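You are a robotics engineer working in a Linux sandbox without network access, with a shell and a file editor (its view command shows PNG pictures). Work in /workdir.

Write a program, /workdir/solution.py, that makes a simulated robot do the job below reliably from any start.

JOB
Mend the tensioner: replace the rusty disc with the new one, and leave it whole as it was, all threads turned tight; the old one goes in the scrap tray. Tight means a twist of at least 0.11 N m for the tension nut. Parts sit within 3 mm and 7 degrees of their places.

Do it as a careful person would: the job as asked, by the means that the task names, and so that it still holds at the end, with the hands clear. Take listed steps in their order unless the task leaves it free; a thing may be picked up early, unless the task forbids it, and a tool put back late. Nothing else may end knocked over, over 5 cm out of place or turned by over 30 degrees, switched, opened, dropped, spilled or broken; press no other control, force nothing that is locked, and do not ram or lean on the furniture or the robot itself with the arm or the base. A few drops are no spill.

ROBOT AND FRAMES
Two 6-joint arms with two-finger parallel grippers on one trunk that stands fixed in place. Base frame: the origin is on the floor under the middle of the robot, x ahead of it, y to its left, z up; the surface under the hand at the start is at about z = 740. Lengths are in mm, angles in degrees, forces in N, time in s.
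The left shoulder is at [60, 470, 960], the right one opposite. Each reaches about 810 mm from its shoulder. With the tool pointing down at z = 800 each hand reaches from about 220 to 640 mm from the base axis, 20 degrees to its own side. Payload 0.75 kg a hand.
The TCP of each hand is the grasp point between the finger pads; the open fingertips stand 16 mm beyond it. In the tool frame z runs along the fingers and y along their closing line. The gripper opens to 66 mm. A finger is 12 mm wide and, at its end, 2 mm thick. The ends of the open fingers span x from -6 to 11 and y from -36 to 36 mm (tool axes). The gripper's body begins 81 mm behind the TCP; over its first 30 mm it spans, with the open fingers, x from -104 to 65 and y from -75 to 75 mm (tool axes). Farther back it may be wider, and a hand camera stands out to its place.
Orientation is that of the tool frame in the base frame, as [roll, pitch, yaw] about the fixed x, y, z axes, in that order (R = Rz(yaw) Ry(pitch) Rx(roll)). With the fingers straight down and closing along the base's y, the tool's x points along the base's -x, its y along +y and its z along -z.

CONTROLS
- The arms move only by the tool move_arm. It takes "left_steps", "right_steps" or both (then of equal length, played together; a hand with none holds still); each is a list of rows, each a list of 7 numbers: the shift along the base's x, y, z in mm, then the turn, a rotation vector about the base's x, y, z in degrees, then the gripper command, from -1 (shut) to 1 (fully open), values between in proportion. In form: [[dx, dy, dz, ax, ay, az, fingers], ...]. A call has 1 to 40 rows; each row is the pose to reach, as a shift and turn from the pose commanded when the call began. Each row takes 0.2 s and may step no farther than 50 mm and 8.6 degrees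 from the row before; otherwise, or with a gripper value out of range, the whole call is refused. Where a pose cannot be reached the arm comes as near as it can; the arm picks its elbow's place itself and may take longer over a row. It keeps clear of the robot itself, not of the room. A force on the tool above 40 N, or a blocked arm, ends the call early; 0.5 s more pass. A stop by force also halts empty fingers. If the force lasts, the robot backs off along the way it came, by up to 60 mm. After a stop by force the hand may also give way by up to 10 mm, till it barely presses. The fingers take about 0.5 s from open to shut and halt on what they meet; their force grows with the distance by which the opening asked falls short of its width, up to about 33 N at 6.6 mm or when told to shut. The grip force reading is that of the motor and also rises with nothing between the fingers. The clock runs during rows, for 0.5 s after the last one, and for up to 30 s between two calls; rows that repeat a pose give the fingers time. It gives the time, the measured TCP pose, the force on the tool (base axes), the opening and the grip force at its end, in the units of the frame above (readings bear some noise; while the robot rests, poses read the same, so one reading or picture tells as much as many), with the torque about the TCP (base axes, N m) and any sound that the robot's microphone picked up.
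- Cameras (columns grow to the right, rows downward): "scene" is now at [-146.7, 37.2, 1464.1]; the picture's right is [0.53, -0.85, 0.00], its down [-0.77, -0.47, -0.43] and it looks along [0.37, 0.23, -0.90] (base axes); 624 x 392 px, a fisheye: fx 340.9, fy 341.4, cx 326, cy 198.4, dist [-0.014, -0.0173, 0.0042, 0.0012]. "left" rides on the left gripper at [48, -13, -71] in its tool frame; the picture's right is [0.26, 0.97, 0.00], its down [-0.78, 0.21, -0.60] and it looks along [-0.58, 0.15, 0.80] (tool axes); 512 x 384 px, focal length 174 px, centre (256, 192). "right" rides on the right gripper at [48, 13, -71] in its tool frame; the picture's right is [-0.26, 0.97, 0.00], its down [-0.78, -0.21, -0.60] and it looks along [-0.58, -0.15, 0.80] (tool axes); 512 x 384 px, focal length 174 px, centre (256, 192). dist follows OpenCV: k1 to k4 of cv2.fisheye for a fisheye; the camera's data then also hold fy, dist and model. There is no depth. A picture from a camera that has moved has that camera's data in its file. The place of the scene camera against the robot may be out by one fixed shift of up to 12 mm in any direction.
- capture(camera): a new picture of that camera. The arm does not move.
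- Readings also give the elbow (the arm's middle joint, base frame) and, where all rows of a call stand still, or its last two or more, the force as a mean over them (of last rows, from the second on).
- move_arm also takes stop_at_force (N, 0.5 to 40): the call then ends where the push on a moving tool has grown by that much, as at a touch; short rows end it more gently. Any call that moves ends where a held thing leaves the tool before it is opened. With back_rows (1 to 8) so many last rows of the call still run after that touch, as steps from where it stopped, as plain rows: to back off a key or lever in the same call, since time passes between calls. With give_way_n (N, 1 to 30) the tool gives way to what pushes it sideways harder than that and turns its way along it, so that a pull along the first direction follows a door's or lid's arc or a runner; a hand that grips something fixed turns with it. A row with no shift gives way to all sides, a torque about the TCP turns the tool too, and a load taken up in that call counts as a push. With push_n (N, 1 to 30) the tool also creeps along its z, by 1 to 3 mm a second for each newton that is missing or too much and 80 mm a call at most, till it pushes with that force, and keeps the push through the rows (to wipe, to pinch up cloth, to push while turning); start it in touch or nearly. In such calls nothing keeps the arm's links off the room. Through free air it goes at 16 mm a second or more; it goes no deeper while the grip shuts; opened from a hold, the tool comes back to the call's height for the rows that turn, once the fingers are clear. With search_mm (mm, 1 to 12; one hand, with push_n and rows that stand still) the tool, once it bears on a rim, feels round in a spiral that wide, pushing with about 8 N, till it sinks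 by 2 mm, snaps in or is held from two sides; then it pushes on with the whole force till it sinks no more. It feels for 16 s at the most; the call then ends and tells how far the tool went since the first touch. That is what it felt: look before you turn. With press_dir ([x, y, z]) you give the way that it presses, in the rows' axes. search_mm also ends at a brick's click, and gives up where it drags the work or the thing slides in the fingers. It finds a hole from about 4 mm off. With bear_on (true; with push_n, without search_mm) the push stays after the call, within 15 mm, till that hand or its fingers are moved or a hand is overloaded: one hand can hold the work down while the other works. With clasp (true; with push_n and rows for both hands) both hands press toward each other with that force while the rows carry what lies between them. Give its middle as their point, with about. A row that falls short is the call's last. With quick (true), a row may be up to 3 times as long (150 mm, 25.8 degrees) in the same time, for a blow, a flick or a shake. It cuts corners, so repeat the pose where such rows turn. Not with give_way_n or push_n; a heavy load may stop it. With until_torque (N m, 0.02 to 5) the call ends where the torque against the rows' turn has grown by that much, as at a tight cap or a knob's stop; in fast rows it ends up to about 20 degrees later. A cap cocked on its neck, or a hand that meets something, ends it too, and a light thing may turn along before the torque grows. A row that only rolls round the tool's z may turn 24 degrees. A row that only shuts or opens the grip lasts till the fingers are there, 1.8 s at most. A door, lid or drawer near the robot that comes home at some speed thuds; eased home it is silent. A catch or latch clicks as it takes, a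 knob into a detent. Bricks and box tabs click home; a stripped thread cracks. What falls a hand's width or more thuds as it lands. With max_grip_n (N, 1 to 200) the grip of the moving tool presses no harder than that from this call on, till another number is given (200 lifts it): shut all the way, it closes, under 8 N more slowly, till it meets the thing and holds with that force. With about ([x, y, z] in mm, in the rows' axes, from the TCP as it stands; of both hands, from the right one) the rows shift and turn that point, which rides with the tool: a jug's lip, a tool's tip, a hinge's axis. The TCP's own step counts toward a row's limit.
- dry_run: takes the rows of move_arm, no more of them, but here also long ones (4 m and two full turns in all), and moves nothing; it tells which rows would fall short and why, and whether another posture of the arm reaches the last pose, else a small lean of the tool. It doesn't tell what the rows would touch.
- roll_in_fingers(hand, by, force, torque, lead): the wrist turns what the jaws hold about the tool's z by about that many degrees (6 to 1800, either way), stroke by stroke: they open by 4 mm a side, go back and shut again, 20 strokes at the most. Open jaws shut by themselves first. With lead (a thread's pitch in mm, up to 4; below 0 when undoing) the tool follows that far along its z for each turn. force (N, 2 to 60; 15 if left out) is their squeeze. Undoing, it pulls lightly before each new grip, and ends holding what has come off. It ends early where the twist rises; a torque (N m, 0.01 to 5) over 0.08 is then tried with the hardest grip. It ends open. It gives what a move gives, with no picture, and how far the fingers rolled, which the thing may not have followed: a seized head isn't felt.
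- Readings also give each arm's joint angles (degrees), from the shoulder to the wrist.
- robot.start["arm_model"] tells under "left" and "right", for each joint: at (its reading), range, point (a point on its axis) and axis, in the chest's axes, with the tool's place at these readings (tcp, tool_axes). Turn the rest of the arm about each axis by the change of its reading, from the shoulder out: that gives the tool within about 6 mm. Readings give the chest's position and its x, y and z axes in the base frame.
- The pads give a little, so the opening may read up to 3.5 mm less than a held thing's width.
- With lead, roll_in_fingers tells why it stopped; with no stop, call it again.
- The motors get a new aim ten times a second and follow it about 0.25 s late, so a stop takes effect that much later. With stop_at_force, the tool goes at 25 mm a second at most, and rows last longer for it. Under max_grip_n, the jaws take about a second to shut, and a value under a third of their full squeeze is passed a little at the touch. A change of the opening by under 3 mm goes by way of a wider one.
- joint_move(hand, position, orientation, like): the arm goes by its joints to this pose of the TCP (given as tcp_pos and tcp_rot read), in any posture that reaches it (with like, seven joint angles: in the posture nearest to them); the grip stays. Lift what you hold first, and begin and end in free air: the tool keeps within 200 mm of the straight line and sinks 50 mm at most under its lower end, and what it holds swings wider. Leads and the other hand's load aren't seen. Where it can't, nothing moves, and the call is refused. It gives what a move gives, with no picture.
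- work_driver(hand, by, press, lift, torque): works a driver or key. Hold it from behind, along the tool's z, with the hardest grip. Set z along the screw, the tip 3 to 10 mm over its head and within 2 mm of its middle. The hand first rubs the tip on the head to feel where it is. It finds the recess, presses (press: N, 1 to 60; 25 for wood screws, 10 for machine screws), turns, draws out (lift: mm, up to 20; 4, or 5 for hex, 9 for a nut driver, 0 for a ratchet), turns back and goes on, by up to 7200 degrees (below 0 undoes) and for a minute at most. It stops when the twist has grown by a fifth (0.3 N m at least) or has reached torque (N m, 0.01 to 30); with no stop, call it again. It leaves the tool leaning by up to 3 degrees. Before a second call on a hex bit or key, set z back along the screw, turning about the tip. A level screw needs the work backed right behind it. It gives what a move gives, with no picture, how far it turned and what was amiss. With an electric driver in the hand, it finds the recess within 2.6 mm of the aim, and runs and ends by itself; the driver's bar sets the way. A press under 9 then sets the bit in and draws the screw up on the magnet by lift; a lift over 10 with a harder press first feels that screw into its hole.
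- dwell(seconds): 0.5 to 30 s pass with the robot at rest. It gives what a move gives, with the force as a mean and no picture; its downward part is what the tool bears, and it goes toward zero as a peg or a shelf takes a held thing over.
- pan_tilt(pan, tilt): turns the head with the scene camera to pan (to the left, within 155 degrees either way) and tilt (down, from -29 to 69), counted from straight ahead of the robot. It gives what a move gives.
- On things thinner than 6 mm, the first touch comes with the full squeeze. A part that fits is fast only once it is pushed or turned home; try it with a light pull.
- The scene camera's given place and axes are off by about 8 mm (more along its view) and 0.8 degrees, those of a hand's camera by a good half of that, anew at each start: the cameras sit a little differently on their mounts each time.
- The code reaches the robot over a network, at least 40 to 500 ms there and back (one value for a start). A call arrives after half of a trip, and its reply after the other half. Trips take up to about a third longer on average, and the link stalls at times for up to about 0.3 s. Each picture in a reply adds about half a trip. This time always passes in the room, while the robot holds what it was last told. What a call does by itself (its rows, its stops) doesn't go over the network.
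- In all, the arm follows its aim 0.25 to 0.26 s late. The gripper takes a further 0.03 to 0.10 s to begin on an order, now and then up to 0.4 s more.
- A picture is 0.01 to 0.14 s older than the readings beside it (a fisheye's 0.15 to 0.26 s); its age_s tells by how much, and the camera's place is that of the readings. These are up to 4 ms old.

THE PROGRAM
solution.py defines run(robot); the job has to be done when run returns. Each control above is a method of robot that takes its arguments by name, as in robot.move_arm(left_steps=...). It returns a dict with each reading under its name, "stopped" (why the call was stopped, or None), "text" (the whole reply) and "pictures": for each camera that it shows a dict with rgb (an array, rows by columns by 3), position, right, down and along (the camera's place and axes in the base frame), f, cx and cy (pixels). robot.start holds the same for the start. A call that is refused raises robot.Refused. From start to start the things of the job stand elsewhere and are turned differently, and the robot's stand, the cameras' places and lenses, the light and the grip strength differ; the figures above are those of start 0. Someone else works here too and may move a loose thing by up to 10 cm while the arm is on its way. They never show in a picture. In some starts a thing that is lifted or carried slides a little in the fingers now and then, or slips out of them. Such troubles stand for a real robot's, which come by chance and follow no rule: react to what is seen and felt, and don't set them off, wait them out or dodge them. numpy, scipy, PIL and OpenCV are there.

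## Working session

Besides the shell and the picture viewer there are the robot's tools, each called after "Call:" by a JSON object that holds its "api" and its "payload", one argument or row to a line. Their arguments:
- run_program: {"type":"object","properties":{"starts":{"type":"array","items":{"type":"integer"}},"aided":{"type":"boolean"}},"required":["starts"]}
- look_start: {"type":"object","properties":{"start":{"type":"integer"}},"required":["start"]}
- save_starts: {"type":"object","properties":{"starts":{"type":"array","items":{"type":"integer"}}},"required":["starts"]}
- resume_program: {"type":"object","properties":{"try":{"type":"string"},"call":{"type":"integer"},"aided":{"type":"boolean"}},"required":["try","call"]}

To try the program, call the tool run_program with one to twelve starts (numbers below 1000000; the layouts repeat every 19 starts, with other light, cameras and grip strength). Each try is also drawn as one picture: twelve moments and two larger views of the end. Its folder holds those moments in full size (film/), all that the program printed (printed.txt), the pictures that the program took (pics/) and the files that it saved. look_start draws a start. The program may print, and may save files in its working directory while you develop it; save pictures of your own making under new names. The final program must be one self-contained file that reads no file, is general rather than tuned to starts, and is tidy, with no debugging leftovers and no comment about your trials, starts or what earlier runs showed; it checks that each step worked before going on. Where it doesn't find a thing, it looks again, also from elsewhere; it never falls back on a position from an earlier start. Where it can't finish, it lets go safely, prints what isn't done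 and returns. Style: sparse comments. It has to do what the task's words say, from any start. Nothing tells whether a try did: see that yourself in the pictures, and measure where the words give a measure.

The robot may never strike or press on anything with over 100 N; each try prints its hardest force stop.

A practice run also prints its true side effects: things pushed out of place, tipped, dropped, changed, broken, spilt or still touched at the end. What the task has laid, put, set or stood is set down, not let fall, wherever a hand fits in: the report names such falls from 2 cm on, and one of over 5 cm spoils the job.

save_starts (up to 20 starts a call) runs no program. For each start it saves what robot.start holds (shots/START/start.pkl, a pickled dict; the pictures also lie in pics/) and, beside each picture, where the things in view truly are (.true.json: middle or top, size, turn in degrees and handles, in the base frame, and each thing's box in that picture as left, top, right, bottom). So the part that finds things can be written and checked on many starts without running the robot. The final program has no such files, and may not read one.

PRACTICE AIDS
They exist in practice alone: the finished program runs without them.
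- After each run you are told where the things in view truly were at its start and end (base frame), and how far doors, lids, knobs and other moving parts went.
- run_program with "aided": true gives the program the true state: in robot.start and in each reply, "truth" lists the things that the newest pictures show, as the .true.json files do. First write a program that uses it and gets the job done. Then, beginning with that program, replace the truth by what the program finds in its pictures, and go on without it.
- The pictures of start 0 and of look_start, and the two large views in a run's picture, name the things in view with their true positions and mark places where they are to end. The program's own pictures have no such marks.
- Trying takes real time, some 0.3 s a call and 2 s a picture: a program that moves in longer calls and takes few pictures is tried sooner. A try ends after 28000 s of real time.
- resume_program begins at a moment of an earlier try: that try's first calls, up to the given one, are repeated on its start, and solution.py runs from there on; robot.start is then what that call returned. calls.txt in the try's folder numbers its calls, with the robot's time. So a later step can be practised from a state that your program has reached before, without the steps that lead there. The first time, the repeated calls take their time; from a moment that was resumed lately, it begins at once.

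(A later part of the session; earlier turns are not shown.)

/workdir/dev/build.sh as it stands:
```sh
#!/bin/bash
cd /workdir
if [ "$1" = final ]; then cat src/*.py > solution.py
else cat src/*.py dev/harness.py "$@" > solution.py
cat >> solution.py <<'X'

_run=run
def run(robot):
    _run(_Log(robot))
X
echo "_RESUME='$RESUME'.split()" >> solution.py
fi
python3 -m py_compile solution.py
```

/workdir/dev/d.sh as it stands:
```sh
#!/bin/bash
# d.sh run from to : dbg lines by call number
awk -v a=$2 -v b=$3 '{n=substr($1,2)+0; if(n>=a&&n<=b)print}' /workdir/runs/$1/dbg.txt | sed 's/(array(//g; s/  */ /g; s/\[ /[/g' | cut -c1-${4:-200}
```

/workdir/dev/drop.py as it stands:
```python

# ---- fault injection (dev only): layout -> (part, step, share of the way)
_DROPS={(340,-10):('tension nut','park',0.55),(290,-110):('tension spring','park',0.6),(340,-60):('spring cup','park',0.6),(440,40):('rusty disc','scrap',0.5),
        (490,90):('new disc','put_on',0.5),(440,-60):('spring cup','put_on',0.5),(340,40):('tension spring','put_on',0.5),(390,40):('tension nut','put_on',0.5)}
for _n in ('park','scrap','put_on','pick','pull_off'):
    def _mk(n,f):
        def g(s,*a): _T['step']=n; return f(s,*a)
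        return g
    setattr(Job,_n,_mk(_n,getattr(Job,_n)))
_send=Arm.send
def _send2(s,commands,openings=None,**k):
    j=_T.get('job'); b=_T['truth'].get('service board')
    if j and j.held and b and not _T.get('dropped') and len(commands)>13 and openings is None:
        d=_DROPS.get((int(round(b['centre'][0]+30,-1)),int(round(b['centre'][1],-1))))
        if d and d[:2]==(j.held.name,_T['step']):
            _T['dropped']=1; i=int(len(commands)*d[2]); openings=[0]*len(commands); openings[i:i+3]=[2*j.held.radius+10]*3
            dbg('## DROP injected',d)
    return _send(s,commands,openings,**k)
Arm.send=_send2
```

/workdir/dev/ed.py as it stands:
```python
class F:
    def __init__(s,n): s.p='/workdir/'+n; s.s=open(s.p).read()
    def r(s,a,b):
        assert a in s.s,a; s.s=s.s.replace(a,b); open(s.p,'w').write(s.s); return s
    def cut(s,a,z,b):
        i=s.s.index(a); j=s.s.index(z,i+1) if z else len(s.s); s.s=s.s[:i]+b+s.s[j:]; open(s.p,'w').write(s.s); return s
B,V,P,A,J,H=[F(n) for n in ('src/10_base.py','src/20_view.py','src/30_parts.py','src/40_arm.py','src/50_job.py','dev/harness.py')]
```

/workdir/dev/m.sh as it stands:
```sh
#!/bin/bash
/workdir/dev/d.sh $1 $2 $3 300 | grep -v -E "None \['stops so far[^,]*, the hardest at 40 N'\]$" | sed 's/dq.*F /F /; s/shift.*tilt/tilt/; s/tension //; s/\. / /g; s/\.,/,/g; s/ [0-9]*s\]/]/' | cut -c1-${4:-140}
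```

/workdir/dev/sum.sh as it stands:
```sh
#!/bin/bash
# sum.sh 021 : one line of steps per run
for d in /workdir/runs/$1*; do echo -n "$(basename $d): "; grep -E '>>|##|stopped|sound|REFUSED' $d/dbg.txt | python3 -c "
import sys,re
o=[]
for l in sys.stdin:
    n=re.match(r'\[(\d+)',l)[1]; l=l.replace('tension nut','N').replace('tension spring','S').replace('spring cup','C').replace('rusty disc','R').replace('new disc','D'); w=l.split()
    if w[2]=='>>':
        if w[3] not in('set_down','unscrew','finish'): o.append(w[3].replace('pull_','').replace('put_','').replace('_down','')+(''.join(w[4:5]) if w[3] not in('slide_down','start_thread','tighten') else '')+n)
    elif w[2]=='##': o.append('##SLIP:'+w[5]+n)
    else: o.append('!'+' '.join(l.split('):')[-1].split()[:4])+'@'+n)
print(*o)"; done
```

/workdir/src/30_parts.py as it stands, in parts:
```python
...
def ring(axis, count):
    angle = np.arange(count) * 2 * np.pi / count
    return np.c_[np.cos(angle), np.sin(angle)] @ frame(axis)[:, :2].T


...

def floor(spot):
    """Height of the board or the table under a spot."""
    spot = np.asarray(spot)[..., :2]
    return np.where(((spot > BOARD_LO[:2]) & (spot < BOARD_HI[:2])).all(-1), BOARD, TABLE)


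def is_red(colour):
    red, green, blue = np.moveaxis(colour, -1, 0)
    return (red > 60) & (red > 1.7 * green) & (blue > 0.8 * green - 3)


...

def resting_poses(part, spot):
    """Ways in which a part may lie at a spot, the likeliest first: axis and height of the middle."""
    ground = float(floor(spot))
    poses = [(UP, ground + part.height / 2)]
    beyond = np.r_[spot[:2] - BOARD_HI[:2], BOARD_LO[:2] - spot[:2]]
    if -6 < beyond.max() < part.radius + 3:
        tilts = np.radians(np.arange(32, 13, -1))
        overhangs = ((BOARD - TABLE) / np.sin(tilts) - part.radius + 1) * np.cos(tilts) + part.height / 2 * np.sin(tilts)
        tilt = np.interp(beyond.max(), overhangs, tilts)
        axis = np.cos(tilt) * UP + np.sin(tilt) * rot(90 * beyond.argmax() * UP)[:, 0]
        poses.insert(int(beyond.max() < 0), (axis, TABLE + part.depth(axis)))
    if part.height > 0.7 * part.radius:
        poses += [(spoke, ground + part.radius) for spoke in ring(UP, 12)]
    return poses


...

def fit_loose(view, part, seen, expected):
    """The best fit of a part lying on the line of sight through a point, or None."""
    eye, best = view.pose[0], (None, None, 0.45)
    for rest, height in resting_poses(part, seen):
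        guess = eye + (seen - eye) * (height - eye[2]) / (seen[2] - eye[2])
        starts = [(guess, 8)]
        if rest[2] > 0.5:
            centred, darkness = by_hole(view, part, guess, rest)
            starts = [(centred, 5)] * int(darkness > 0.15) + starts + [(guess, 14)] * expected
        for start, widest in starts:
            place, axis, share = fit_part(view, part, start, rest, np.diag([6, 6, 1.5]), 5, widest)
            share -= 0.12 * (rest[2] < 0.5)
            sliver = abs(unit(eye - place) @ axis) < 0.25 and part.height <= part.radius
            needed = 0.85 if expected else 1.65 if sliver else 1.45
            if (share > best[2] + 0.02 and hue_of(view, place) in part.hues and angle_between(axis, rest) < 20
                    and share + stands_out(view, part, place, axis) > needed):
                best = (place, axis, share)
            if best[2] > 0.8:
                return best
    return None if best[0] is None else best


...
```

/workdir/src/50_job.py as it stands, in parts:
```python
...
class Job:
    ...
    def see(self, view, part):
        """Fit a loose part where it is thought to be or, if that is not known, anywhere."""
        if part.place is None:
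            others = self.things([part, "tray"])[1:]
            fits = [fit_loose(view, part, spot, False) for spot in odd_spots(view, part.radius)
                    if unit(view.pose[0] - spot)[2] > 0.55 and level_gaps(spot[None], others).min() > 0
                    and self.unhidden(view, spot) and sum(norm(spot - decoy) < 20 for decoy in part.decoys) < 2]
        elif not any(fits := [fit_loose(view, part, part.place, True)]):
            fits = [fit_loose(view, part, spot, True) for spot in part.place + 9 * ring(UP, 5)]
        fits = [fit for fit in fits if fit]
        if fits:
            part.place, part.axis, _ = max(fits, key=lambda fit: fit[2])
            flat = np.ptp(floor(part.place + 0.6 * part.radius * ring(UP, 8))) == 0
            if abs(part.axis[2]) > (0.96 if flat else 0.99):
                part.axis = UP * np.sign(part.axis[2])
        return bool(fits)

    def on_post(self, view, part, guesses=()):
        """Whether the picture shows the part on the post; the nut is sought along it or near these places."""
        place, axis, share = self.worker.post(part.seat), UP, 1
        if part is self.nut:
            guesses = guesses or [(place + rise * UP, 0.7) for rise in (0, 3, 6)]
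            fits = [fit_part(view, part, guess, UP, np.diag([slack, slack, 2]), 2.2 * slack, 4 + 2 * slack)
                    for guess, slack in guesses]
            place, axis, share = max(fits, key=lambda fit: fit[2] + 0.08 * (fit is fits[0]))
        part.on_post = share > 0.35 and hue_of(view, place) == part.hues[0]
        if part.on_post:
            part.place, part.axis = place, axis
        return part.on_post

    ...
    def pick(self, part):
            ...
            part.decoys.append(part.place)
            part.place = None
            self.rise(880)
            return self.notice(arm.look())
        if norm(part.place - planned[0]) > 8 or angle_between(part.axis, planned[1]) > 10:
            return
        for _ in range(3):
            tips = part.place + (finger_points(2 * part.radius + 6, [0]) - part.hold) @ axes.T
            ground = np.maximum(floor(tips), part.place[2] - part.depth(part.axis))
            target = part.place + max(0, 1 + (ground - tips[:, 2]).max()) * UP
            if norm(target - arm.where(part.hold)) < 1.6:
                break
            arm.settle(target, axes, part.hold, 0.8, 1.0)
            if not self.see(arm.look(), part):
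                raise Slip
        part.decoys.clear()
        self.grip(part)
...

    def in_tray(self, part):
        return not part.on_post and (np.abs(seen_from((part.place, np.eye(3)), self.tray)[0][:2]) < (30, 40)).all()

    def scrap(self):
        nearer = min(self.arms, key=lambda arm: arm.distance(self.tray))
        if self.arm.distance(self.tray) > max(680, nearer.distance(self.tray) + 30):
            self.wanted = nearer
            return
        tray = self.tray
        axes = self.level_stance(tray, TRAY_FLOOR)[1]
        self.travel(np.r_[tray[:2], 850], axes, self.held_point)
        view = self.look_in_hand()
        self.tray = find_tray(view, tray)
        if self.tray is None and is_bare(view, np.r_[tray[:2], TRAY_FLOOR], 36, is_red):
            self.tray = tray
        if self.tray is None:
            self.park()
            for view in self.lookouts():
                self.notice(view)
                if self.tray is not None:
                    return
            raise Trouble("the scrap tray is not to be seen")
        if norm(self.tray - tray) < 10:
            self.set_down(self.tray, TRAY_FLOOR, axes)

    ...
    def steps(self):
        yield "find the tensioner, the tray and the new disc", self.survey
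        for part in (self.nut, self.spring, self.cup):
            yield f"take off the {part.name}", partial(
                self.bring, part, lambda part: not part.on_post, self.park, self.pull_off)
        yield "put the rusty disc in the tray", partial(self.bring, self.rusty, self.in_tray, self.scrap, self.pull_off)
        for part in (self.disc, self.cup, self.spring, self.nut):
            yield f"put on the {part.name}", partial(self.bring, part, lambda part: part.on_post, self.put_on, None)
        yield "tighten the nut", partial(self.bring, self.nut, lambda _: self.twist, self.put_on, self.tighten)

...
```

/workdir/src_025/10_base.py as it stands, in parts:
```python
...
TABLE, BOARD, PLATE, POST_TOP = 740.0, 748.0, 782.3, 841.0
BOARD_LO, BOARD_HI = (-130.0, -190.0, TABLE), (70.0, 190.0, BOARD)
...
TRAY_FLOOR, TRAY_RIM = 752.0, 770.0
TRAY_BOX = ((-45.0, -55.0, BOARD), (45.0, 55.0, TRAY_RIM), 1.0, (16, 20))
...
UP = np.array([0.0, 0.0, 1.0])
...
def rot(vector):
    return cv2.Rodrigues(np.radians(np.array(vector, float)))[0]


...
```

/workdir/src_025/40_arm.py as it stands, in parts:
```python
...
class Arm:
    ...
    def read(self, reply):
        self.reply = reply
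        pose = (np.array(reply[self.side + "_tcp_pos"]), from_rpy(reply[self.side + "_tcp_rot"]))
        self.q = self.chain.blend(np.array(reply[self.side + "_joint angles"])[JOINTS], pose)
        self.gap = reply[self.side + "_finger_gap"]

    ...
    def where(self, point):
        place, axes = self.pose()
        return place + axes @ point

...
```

View /workdir/pics/a.png

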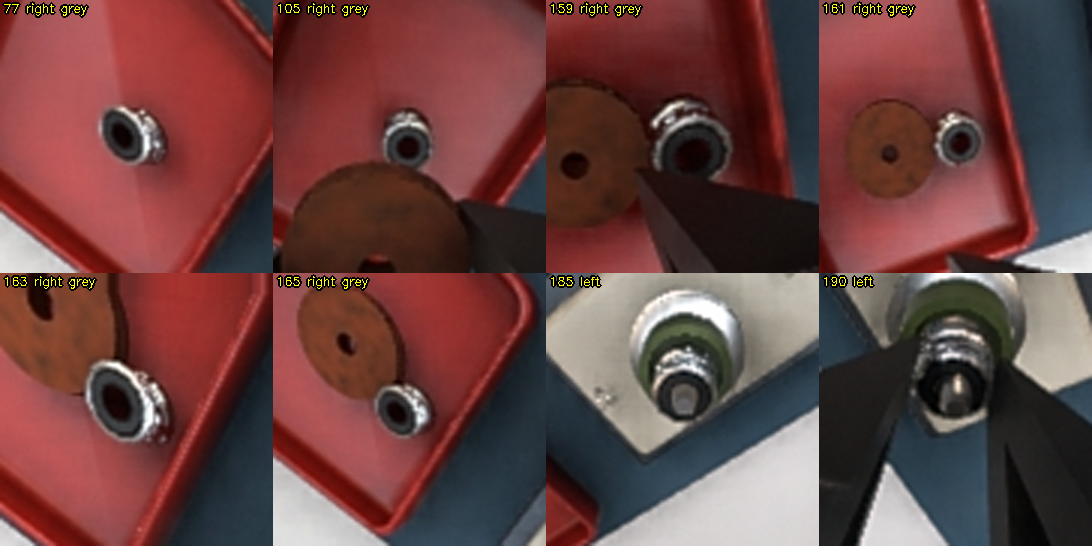

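```bash
cd /workdir; python3 - <<'E'
exec(open('dev/ed.py').read())
P.cut('def floor(spot):','def is_red','''def floor(spot, tray=None):
    """Height of the table, the board or the tray's floor under a spot."""
    spot = np.asarray(spot)[..., :2]
    height = np.where(((spot > BOARD_LO[:2]) & (spot < BOARD_HI[:2])).all(-1), BOARD, TABLE)
    if tray is None:
        return height
    local = (spot - tray[:2]) @ rot(tray[2] * UP)[:2, :2]
    return np.where((np.abs(local) < TRAY_BOX[1][:2]).all(-1), TRAY_FLOOR, height)


''')
P.r('def resting_poses(part, spot):','def resting_poses(part, spot, tray):')
P.r('ground = float(floor(spot))','ground = float(floor(spot, tray))')
P.r('    if -6 < beyond.max() < part.radius + 3:','    if ground != TRAY_FLOOR and -6 < beyond.max() < part.radius + 3:')
P.r('def fit_loose(view, part, seen, expected):','def fit_loose(view, part, seen, expected, tray=None):')
P.r('in resting_poses(part, seen):','in resting_poses(part, seen, tray):')
J.r('fit_loose(view, part, spot, False)','fit_loose(view, part, spot, False, self.tray)')
J.r('fit_loose(view, part, part.place, True)','fit_loose(view, part, part.place, True, self.tray)')
J.r('fit_loose(view, part, spot, True)','fit_loose(view, part, spot, True, self.tray)')
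J.r('floor(part.place + 0.6 * part.radius * ring(UP, 8))','floor(part.place + 0.6 * part.radius * ring(UP, 8), self.tray)')
J.r('np.maximum(floor(tips), ','np.maximum(floor(tips, self.tray), ')
J.r('part.on_post = share > 0.35 and','part.on_post = share > 0.44 and')
J.cut('    def in_tray','    def scrap','''    def in_tray(self, part):
        rim = part.place + 0.8 * part.radius * ring(UP, 8)
        return (floor(rim, self.tray) == TRAY_FLOOR).all()

''')
J.cut('''        for part in (self.nut, self.spring, self.cup):
            yield''','''        for part in (self.disc, self.cup''','''        for part in (self.nut, self.spring, self.cup):
            yield f"take off the {part.name}", partial(
                self.bring, part, lambda part: not part.on_post and not self.in_tray(part), self.park, self.pull_off)
        yield "put the rusty disc in the tray", partial(
            self.bring, self.rusty, lambda part: not part.on_post and self.in_tray(part), self.scrap, self.pull_off)
''')
E
dev/m.sh 027_start116 126 152 150
```

```text
[126] mv r 26 tcp [82.7 86.7 793.5] err [0.4 1 -1.1] F [9.5, 10.9, -2.0] g 47.9
[127] look right 37/0.0 tcp [82.55 86.74 793.45] tilt [-2.19 16.63] gap 47.9 block [1.03 0.55 0.03] [0, 0, 795.]), -90.0, 0)
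[127] == see new disc True err [0.5 -0.9 0.9] tilt 19/20 0.79
[128] mv r 2 tcp [82.3 83.8 767.8] err [-0 0.6 3.7] F [-16.1, -18.5, 0.3] g 47.9
[129] mv r 1 tcp [83.2 84 766.3] err [0.9 0.8 2.2] F [3.3, 4.8, -1.3] g 48.2
[130] mv r 1 tcp [83.1 83.6 766.3] err [0.8 0.4 2.1] F [-4.4, -4.2, -0.8] g 48.0
[131] mv r 1 tcp [82.9 83.7 766.3] err [0.8 0.7 3.2] F [0.2, -0.3, 0.2] g 48.0
[132] mv r 1 tcp [83.3 83.8 766.2] err [1.5 1.1 4.1] F [8.0, 8.6, 0.4] g 47.8
[133] mv r 1 tcp [83 83.7 766.2] err [0.8 0.4 2 ] F [0.7, 0.1, -0.3] g 47.8
[134] mv r 1 tcp [82.8 83.8 766 ] err [0.6 0.5 1.9] F [-15.0, -18.2, 0.2] g 47.8
[135] mv r 1 tcp [83.1 83.6 766 ] err [1 0.6 2.9] F [0.3, 0.7, -0.1] g 47.8
[136] mv r 1 tcp [83.1 83.7 765.9] err [0.9 0.3 1.8] F [-2.7, -2.8, 0.1] g 47.8
[137] mv r 1 tcp [83.1 83.7 765.9] err [1.1 0.6 2.7] F [7.5, 9.7, 0.3] g 47.8
[138] mv r 1 tcp [82.7 83.2 765.6] err [1 0.4 3.3] F [-12.5, -16.6, 0.9] g 47.8
[139] look right 29/0.0 tcp [82.08 82.25 766.63] tilt [-1.84 15.69] gap 47.8 block [1.03 0.53 0.03] [0, 0, 795.]), -90.0, 0)
[139] == see new disc True err [0.4 -2 1.4] tilt 18/20 0.79
[140] mv r 1 tcp [83.3 83.7 767 ] err [1.2 1.4 2.4] F [-2.7, -4.9, -1.2] g 47.9
[141] mv r 1 tcp [83.3 83 766.9] err [1.4 1 3.4] F [-3.5, -5.2, 1.0] g 48.0
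[142] mv r 1 tcp [83.1 83 766.8] err [1.4 1.3 4.3] F [-16.4, -20.8, 2.3] g 48.0
[143] mv r 1 tcp [83 83.2 766.7] err [0.9 0.9 2 ] F [-1.3, -1.3, -0.3] g 47.8
[144] mv r 1 tcp [82.7 82.7 767.5] err [1.1 0.8 3.9] F [-8.6, -10.0, 1.9] g 47.9
[145] mv r 1 tcp [83.2 84.1 766.7] err [1.5 2.2 4 ] F [-5.4, -5.3, 1.0] g 48.0
[146] mv r 1 tcp [81.8 82.8 766.5] err [-0.3 0.4 1.8] F [-7.5, -8.5, 0.8] g 48.0
[147] mv r 1 tcp [82.4 83 766.2] err [0.4 0.9 2.4] F [-7.3, -8.6, -0.5] g 48.0
[148] mv r 1 tcp [82.3 82.8 766.2] err [0 0.5 1.5] F [11.9, 13.5, 1.3] g 47.6
[149] look right 28/0.0 tcp [82.54 82.46 766.11] tilt [-1.17 14.63] gap 47.6 block [1.03 0.53 0.03] [0, 0, 795.]), -90.0, 0)
[149] == see new disc True err [0.3 -2 1.4] tilt 19/20 0.72
[151] mv r 4 tcp [82.1 81.9 788.6] err [-0 -0.2 -1 ] F [7.2, 7.0, -2.1] g 32.7
[152] look right 42/0.0 tcp [82.43 82.23 788.38] tilt [-2.21 16.43] gap 32.7 block [1.03 0.53 0.03] [0, 0, 795.]), -90.0, 0)
[152] == in_hand new disc [3.91 -0.22 14.62] off 24.4 err [-0.1 -1.1 1.7] tilt 21/21 0.77
[152] >> put_on new disc
```

```bash
cd /workdir; dev/build.sh dev/drop.py
```

```text
(no output)
```

Call:
{"api": "run_program", "payload": {
  "starts": [115,116,130,102,103,117],
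  "aided": true
}}

```text
start 115: the program ran to its end; ended at 664 s after 324 calls; force stops 0; side effects: none; picture: runs/028_start115/film.png
truly, at the start (base frame, mm): disc middle [212.0, -50.0, 753.0], turned 152.0 degrees; spring cup middle [290.0, -110.0, 814.0], turned -90.0 degrees; tension nut middle [290.0, -110.0, 843.0], turned -90.0 degrees; rusty disc middle [290.0, -110.0, 803.0], turned -90.0 degrees; scrap top [290.0, -245.0, 752.0], turned -90.0 degrees; tensioner block middle [290.0, -110.0, 795.0], turned -90.0 degrees; service board middle [260.0, -110.0, 744.0], turned -90.0 degrees; embroidery hoop middle [454.0, 89.0, 744.0], turned -20.0 degrees; scrap tray middle [290.0, -245.0, 759.0], turned -90.0 degrees; tensioner leaflet middle [580.0, -185.0, 873.0], turned -90.0 degrees; lint roller middle [410.0, 310.0, 766.0], turned -85.0 degrees; sponge middle [500.0, 260.0, 756.0]; embroidery hoop middle [623.0, 102.0, 744.0], turned 40.0 degrees
truly, at the end (base frame, mm): disc middle [285.0, -117.0, 803.0], turned 28.0 degrees; spring cup middle [285.0, -117.0, 814.0], turned -14.0 degrees; tension nut middle [285.0, -117.0, 843.0], turned -74.0 degrees; rusty disc middle [290.0, -246.0, 757.0], turned -103.0 degrees; scrap top [290.0, -245.0, 752.0], turned -90.0 degrees; lint roller middle [410.0, 310.0, 766.0], turned -85.0 degrees; scrap tray middle [290.0, -245.0, 759.0], turned -90.0 degrees; sponge middle [500.0, 260.0, 756.0]; tensioner leaflet middle [580.0, -185.0, 873.0], turned -90.0 degrees; tensioner block middle [285.0, -117.0, 795.0], turned -92.0 degrees; service board middle [260.0, -110.0, 744.0], turned -90.0 degrees; folded fabric middle [620.0, 340.0, 748.0], turned -87.0 degrees; linen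 square middle [543.0, -623.0, 753.0], its own corners [[409.0, -490.0, 753.0], [417.0, -747.0, 759.0], [660.0, -748.0, 753.0], [654.0, -492.0, 759.0]], 100% lying open; wool pressing mat middle [540.0, -620.0, 746.0], turned -90.0 degrees; embroidery hoop middle [454.0, 89.0, 744.0], turned -20.0 degrees
The tensioner is mended, its nut tight at 0.18 N m, the rusty disc in the tray.

start 116: the program ran to its end; ended at 707 s after 336 calls; force stops 0; side effects: none; picture: runs/028_start116/film.png
truly, at the start (base frame, mm): disc middle [419.0, 26.0, 750.0], turned -169.0 degrees; spring cup middle [340.0, -60.0, 814.0], turned -90.0 degrees; tension nut middle [340.0, -60.0, 843.0], turned -90.0 degrees; rusty disc middle [340.0, -60.0, 803.0], turned -90.0 degrees; scrap top [340.0, -195.0, 752.0], turned -90.0 degrees; tensioner block middle [340.0, -60.0, 795.0], turned -90.0 degrees; scrap tray middle [340.0, -195.0, 759.0], turned -90.0 degrees; service board middle [310.0, -60.0, 744.0], turned -90.0 degrees; embroidery hoop middle [504.0, 139.0, 744.0], turned -20.0 degrees; tensioner leaflet middle [630.0, -135.0, 873.0], turned -90.0 degrees; lint roller middle [460.0, 360.0, 766.0], turned -85.0 degrees; sponge middle [550.0, 310.0, 756.0]; embroidery hoop middle [673.0, 152.0, 744.0], turned 40.0 degrees
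truly, at the end (base frame, mm): disc middle [339.0, -63.0, 803.0], turned 172.0 degrees; spring cup middle [338.0, -63.0, 814.0], turned -114.0 degrees; tension nut middle [339.0, -62.0, 843.0], turned -159.0 degrees; rusty disc middle [338.0, -197.0, 757.0], turned -101.0 degrees; scrap top [339.0, -195.0, 752.0], turned -90.0 degrees; lint roller middle [460.0, 360.0, 766.0], turned -85.0 degrees; scrap tray middle [339.0, -195.0, 759.0], turned -90.0 degrees; sponge middle [550.0, 310.0, 756.0]; linen square middle [593.0, -573.0, 753.0], its own corners [[459.0, -440.0, 753.0], [467.0, -697.0, 759.0], [710.0, -698.0, 753.0], [704.0, -442.0, 759.0]], 100% lying open; wool pressing mat middle [590.0, -570.0, 746.0], turned -90.0 degrees; embroidery hoop middle [504.0, 139.0, 744.0], turned -20.0 degrees; tensioner block middle [339.0, -62.0, 795.0], turned -93.0 degrees; service board middle [309.0, -60.0, 744.0], turned -90.0 degrees; tensioner leaflet middle [630.0, -135.0, 873.0], turned -90.0 degrees; folded fabric middle [670.0, 390.0, 748.0], turned -87.0 degrees
The tensioner is mended, its nut tight at 0.20 N m, the rusty disc in the tray.

start 130: the program ran to its end; ended at 584 s after 327 calls; force stops 0; side effects: none; picture: runs/028_start130/film.png
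truly, at the start (base frame, mm): disc middle [426.0, 169.0, 753.0], turned -64.0 degrees; spring cup middle [390.0, 40.0, 814.0], turned -90.0 degrees; tension spring middle [390.0, 40.0, 826.0], turned -90.0 degrees; tension nut middle [390.0, 40.0, 843.0], turned -90.0 degrees; rusty disc middle [390.0, 40.0, 803.0], turned -90.0 degrees; scrap top [390.0, -95.0, 752.0], turned -90.0 degrees; scrap tray middle [390.0, -95.0, 759.0], turned -90.0 degrees; tensioner block middle [390.0, 40.0, 795.0], turned -90.0 degrees; service board middle [360.0, 40.0, 744.0], turned -90.0 degrees; embroidery hoop middle [554.0, 239.0, 744.0], turned -20.0 degrees; tensioner leaflet middle [680.0, -35.0, 873.0], turned -90.0 degrees; lint roller middle [510.0, 460.0, 766.0], turned -85.0 degrees
truly, at the end (base frame, mm): disc middle [388.0, 40.0, 803.0], turned -78.0 degrees; spring cup middle [388.0, 40.0, 814.0], turned -91.0 degrees; tension nut middle [388.0, 41.0, 843.0], turned -132.0 degrees; rusty disc middle [389.0, -96.0, 757.0], turned -86.0 degrees; scrap top [390.0, -95.0, 752.0], turned -90.0 degrees; lint roller middle [510.0, 460.0, 766.0], turned -85.0 degrees; sponge middle [600.0, 410.0, 756.0]; embroidery hoop middle [554.0, 239.0, 744.0], turned -20.0 degrees; scrap tray middle [390.0, -95.0, 759.0], turned -90.0 degrees; linen square middle [643.0, -473.0, 753.0], its own corners [[509.0, -340.0, 753.0], [517.0, -597.0, 759.0], [760.0, -598.0, 753.0], [754.0, -342.0, 759.0]], 100% lying open; wool pressing mat middle [640.0, -470.0, 746.0], turned -90.0 degrees; tensioner block middle [388.0, 41.0, 795.0], turned -91.0 degrees
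The tensioner is mended, its nut tight at 0.20 N m, the rusty disc in the tray.

start 102: the program ran to its end; ended at 679 s after 401 calls; force stops 6, the hardest at 40 N; side effects: none; picture: runs/028_start102/film.png
truly, at the start (base frame, mm): disc middle [470.0, 47.0, 750.0], turned -163.0 degrees; spring cup middle [390.0, -10.0, 814.0], turned -90.0 degrees; tension spring middle [390.0, -10.0, 826.0], turned -90.0 degrees; tension nut middle [390.0, -10.0, 843.0], turned -90.0 degrees; rusty disc middle [390.0, -10.0, 803.0], turned -90.0 degrees; scrap top [390.0, -145.0, 752.0], turned -90.0 degrees; scrap tray middle [390.0, -145.0, 759.0], turned -90.0 degrees; tensioner block middle [390.0, -10.0, 795.0], turned -90.0 degrees; service board middle [360.0, -10.0, 744.0], turned -90.0 degrees; embroidery hoop middle [554.0, 189.0, 744.0], turned -20.0 degrees; tensioner leaflet middle [680.0, -85.0, 873.0], turned -90.0 degrees; lint roller middle [510.0, 410.0, 766.0], turned -85.0 degrees
truly, at the end (base frame, mm): disc middle [384.0, 4.0, 803.0], turned 167.0 degrees; spring cup middle [384.0, 4.0, 814.0], turned -90.0 degrees; tension nut middle [383.0, 4.0, 843.0], turned -130.0 degrees; rusty disc middle [391.0, -145.0, 757.0], turned -94.0 degrees; scrap top [390.0, -145.0, 752.0], turned -90.0 degrees; lint roller middle [510.0, 410.0, 766.0], turned -85.0 degrees; scrap tray middle [390.0, -145.0, 759.0], turned -90.0 degrees; sponge middle [600.0, 360.0, 756.0]; embroidery hoop middle [554.0, 189.0, 744.0], turned -20.0 degrees; linen square middle [643.0, -523.0, 753.0], its own corners [[509.0, -390.0, 753.0], [517.0, -647.0, 759.0], [760.0, -648.0, 753.0], [754.0, -392.0, 759.0]], 100% lying open; wool pressing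 mat middle [640.0, -520.0, 746.0], turned -90.0 degrees
The tensioner is mended, its nut tight at 0.18 N m, the rusty disc in the tray.

start 103: the program ran to its end; ended at 649 s after 372 calls; force stops 0; side effects: none; picture: runs/028_start103/film.png
truly, at the start (base frame, mm): disc middle [407.0, 135.0, 751.0], turned 40.0 degrees; spring cup middle [340.0, -60.0, 814.0], turned -90.0 degrees; tension spring middle [340.0, -60.0, 826.0], turned -90.0 degrees; tension nut middle [340.0, -60.0, 843.0], turned -90.0 degrees; rusty disc middle [340.0, -60.0, 803.0], turned -90.0 degrees; scrap top [340.0, -195.0, 752.0], turned -90.0 degrees; scrap tray middle [340.0, -195.0, 759.0], turned -90.0 degrees; tensioner block middle [340.0, -60.0, 795.0], turned -90.0 degrees; service board middle [310.0, -60.0, 744.0], turned -90.0 degrees; tensioner leaflet middle [630.0, -135.0, 873.0], turned -90.0 degrees; embroidery hoop middle [504.0, 139.0, 744.0], turned -20.0 degrees; lint roller middle [460.0, 360.0, 766.0], turned -85.0 degrees; sponge middle [550.0, 310.0, 756.0]; embroidery hoop middle [673.0, 152.0, 744.0], turned 40.0 degrees
truly, at the end (base frame, mm): disc middle [337.0, -65.0, 803.0], turned 88.0 degrees; spring cup middle [337.0, -65.0, 814.0], turned -100.0 degrees; tension nut middle [336.0, -65.0, 843.0], turned -127.0 degrees; rusty disc middle [341.0, -196.0, 757.0], turned -100.0 degrees; scrap top [339.0, -196.0, 752.0], turned -90.0 degrees; lint roller middle [460.0, 360.0, 766.0], turned -85.0 degrees; scrap tray middle [339.0, -196.0, 759.0], turned -90.0 degrees; sponge middle [550.0, 310.0, 756.0]; linen square middle [593.0, -573.0, 753.0], its own corners [[459.0, -440.0, 753.0], [467.0, -697.0, 759.0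], [710.0, -698.0, 753.0], [704.0, -442.0, 759.0]], 100% lying open; wool pressing mat middle [590.0, -570.0, 746.0], turned -90.0 degrees; embroidery hoop middle [504.0, 139.0, 744.0], turned -20.0 degrees; tensioner block middle [336.0, -65.0, 795.0], turned -88.0 degrees; folded fabric middle [670.0, 390.0, 748.0], turned -87.0 degrees; service board middle [310.0, -61.0, 744.0], turned -90.0 degrees; tensioner leaflet middle [630.0, -135.0, 873.0], turned -90.0 degrees
The tensioner is mended, its nut tight at 0.20 N m, the rusty disc in the tray.

start 117: the program ran to its end; ended at 581 s after 338 calls; force stops 0; side effects: none; picture: runs/028_start117/film.png
truly, at the start (base frame, mm): disc middle [345.0, 151.0, 753.0], turned 102.0 degrees; spring cup middle [390.0, -10.0, 814.0], turned -90.0 degrees; tension spring middle [390.0, -10.0, 826.0], turned -90.0 degrees; tension nut middle [390.0, -10.0, 843.0], turned -90.0 degrees; rusty disc middle [390.0, -10.0, 803.0], turned -90.0 degrees; scrap top [390.0, -145.0, 752.0], turned -90.0 degrees; scrap tray middle [390.0, -145.0, 759.0], turned -90.0 degrees; tensioner block middle [390.0, -10.0, 795.0], turned -90.0 degrees; service board middle [360.0, -10.0, 744.0], turned -90.0 degrees; embroidery hoop middle [554.0, 189.0, 744.0], turned -20.0 degrees; lint roller middle [510.0, 410.0, 766.0], turned -85.0 degrees; tensioner leaflet middle [680.0, -85.0, 873.0], turned -90.0 degrees
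truly, at the end (base frame, mm): disc middle [385.0, -14.0, 803.0], turned 72.0 degrees; tension nut middle [384.0, -14.0, 843.0], turned -133.0 degrees; rusty disc middle [391.0, -146.0, 757.0], turned -98.0 degrees; scrap top [390.0, -145.0, 752.0], turned -90.0 degrees; lint roller middle [510.0, 410.0, 766.0], turned -85.0 degrees; scrap tray middle [390.0, -145.0, 759.0], turned -90.0 degrees; sponge middle [600.0, 360.0, 756.0]; embroidery hoop middle [554.0, 189.0, 744.0], turned -20.0 degrees; linen square middle [643.0, -523.0, 753.0], its own corners [[509.0, -390.0, 753.0], [517.0, -647.0, 759.0], [760.0, -648.0, 753.0], [754.0, -392.0, 759.0]], 100% lying open; wool pressing mat middle [640.0, -520.0, 746.0], turned -90.0 degrees
The tensioner is mended, its nut tight at 0.19 N m, the rusty disc in the tray.
```

```bash
cd /workdir && wc -l src/*.py && dev/sum.sh 028 | head -120
```

```text
   80 src/10_base.py
  217 src/20_view.py
  271 src/30_parts.py
  294 src/40_arm.py
  668 src/50_job.py
 1530 total
028_start102: offN9 parkN81 offS90 parkS99 offC106 parkC115 offR122 scrapR131 parkR131 !the force on the@134 pickR140 !the force on the@141 !the force on the@143 !the force on the@145 scrapR157 pickD166 onD177 slide183 pickC190 onC199 slide211 pickS216 onS226 !the force on the@244 slide252 pickN256 !the force on the@258 onN267 start_thread274 tighten278 snug318 snug349 snug380
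028_start103: offN9 parkN62 offS69 parkS77 offC86 parkC94 ##SLIP:('C',94 ##SLIP:park95 locateC98 pickC102 parkC114 offR125 scrapR134 pickD141 pickD148 parkD158 pickD165 onD176 slide183 pickC189 onC197 slide205 pickS212 onS222 slide230 pickN236 onN244 start_thread254 tighten258 snug298 snug328 snug356
028_start115: offN9 parkN54 offS61 parkS71 ##SLIP:('S',71 ##SLIP:park72 locateS75 offC79 parkC88 offR99 scrapR109 pickD116 onD126 slide134 pickC141 locateC146 pickC150 onC158 slide167 pickS173 onS183 slide192 pickN197 onN208 start_thread218 tighten222 snug256 snug281 snug308
028_start116: offN9 parkN53 offS62 parkS72 offC81 parkC90 ##SLIP:('C',90 ##SLIP:park91 locateC94 offR100 scrapR109 pickD116 pickD121 onD145 slide151 pickC158 onC167 slide175 pickS181 onS190 slide196 pickN202 onN211 start_thread222 tighten226 snug258 snug286 snug313
028_start117: offN9 parkN62 offS69 parkS80 offC88 parkC98 offR105 scrapR116 pickD123 parkD135 pickD142 onD153 slide160 pickC166 onC174 slide185 pickS193 onS201 slide209 pickN217 onN225 start_thread231 tighten235 snug269 snug295 snug321
028_start130: offN9 parkN61 offS68 parkS76 offC83 parkC92 offR99 scrapR108 pickD115 onD123 slide133 pickC139 onC149 slide156 pickS161 onS169 slide174 pickN179 onN189 ##SLIP:('N',189 ##SLIP:put_on190 locateN193 pickN197 onN207 start_thread213 tighten217 snug247 snug276 snug306
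```

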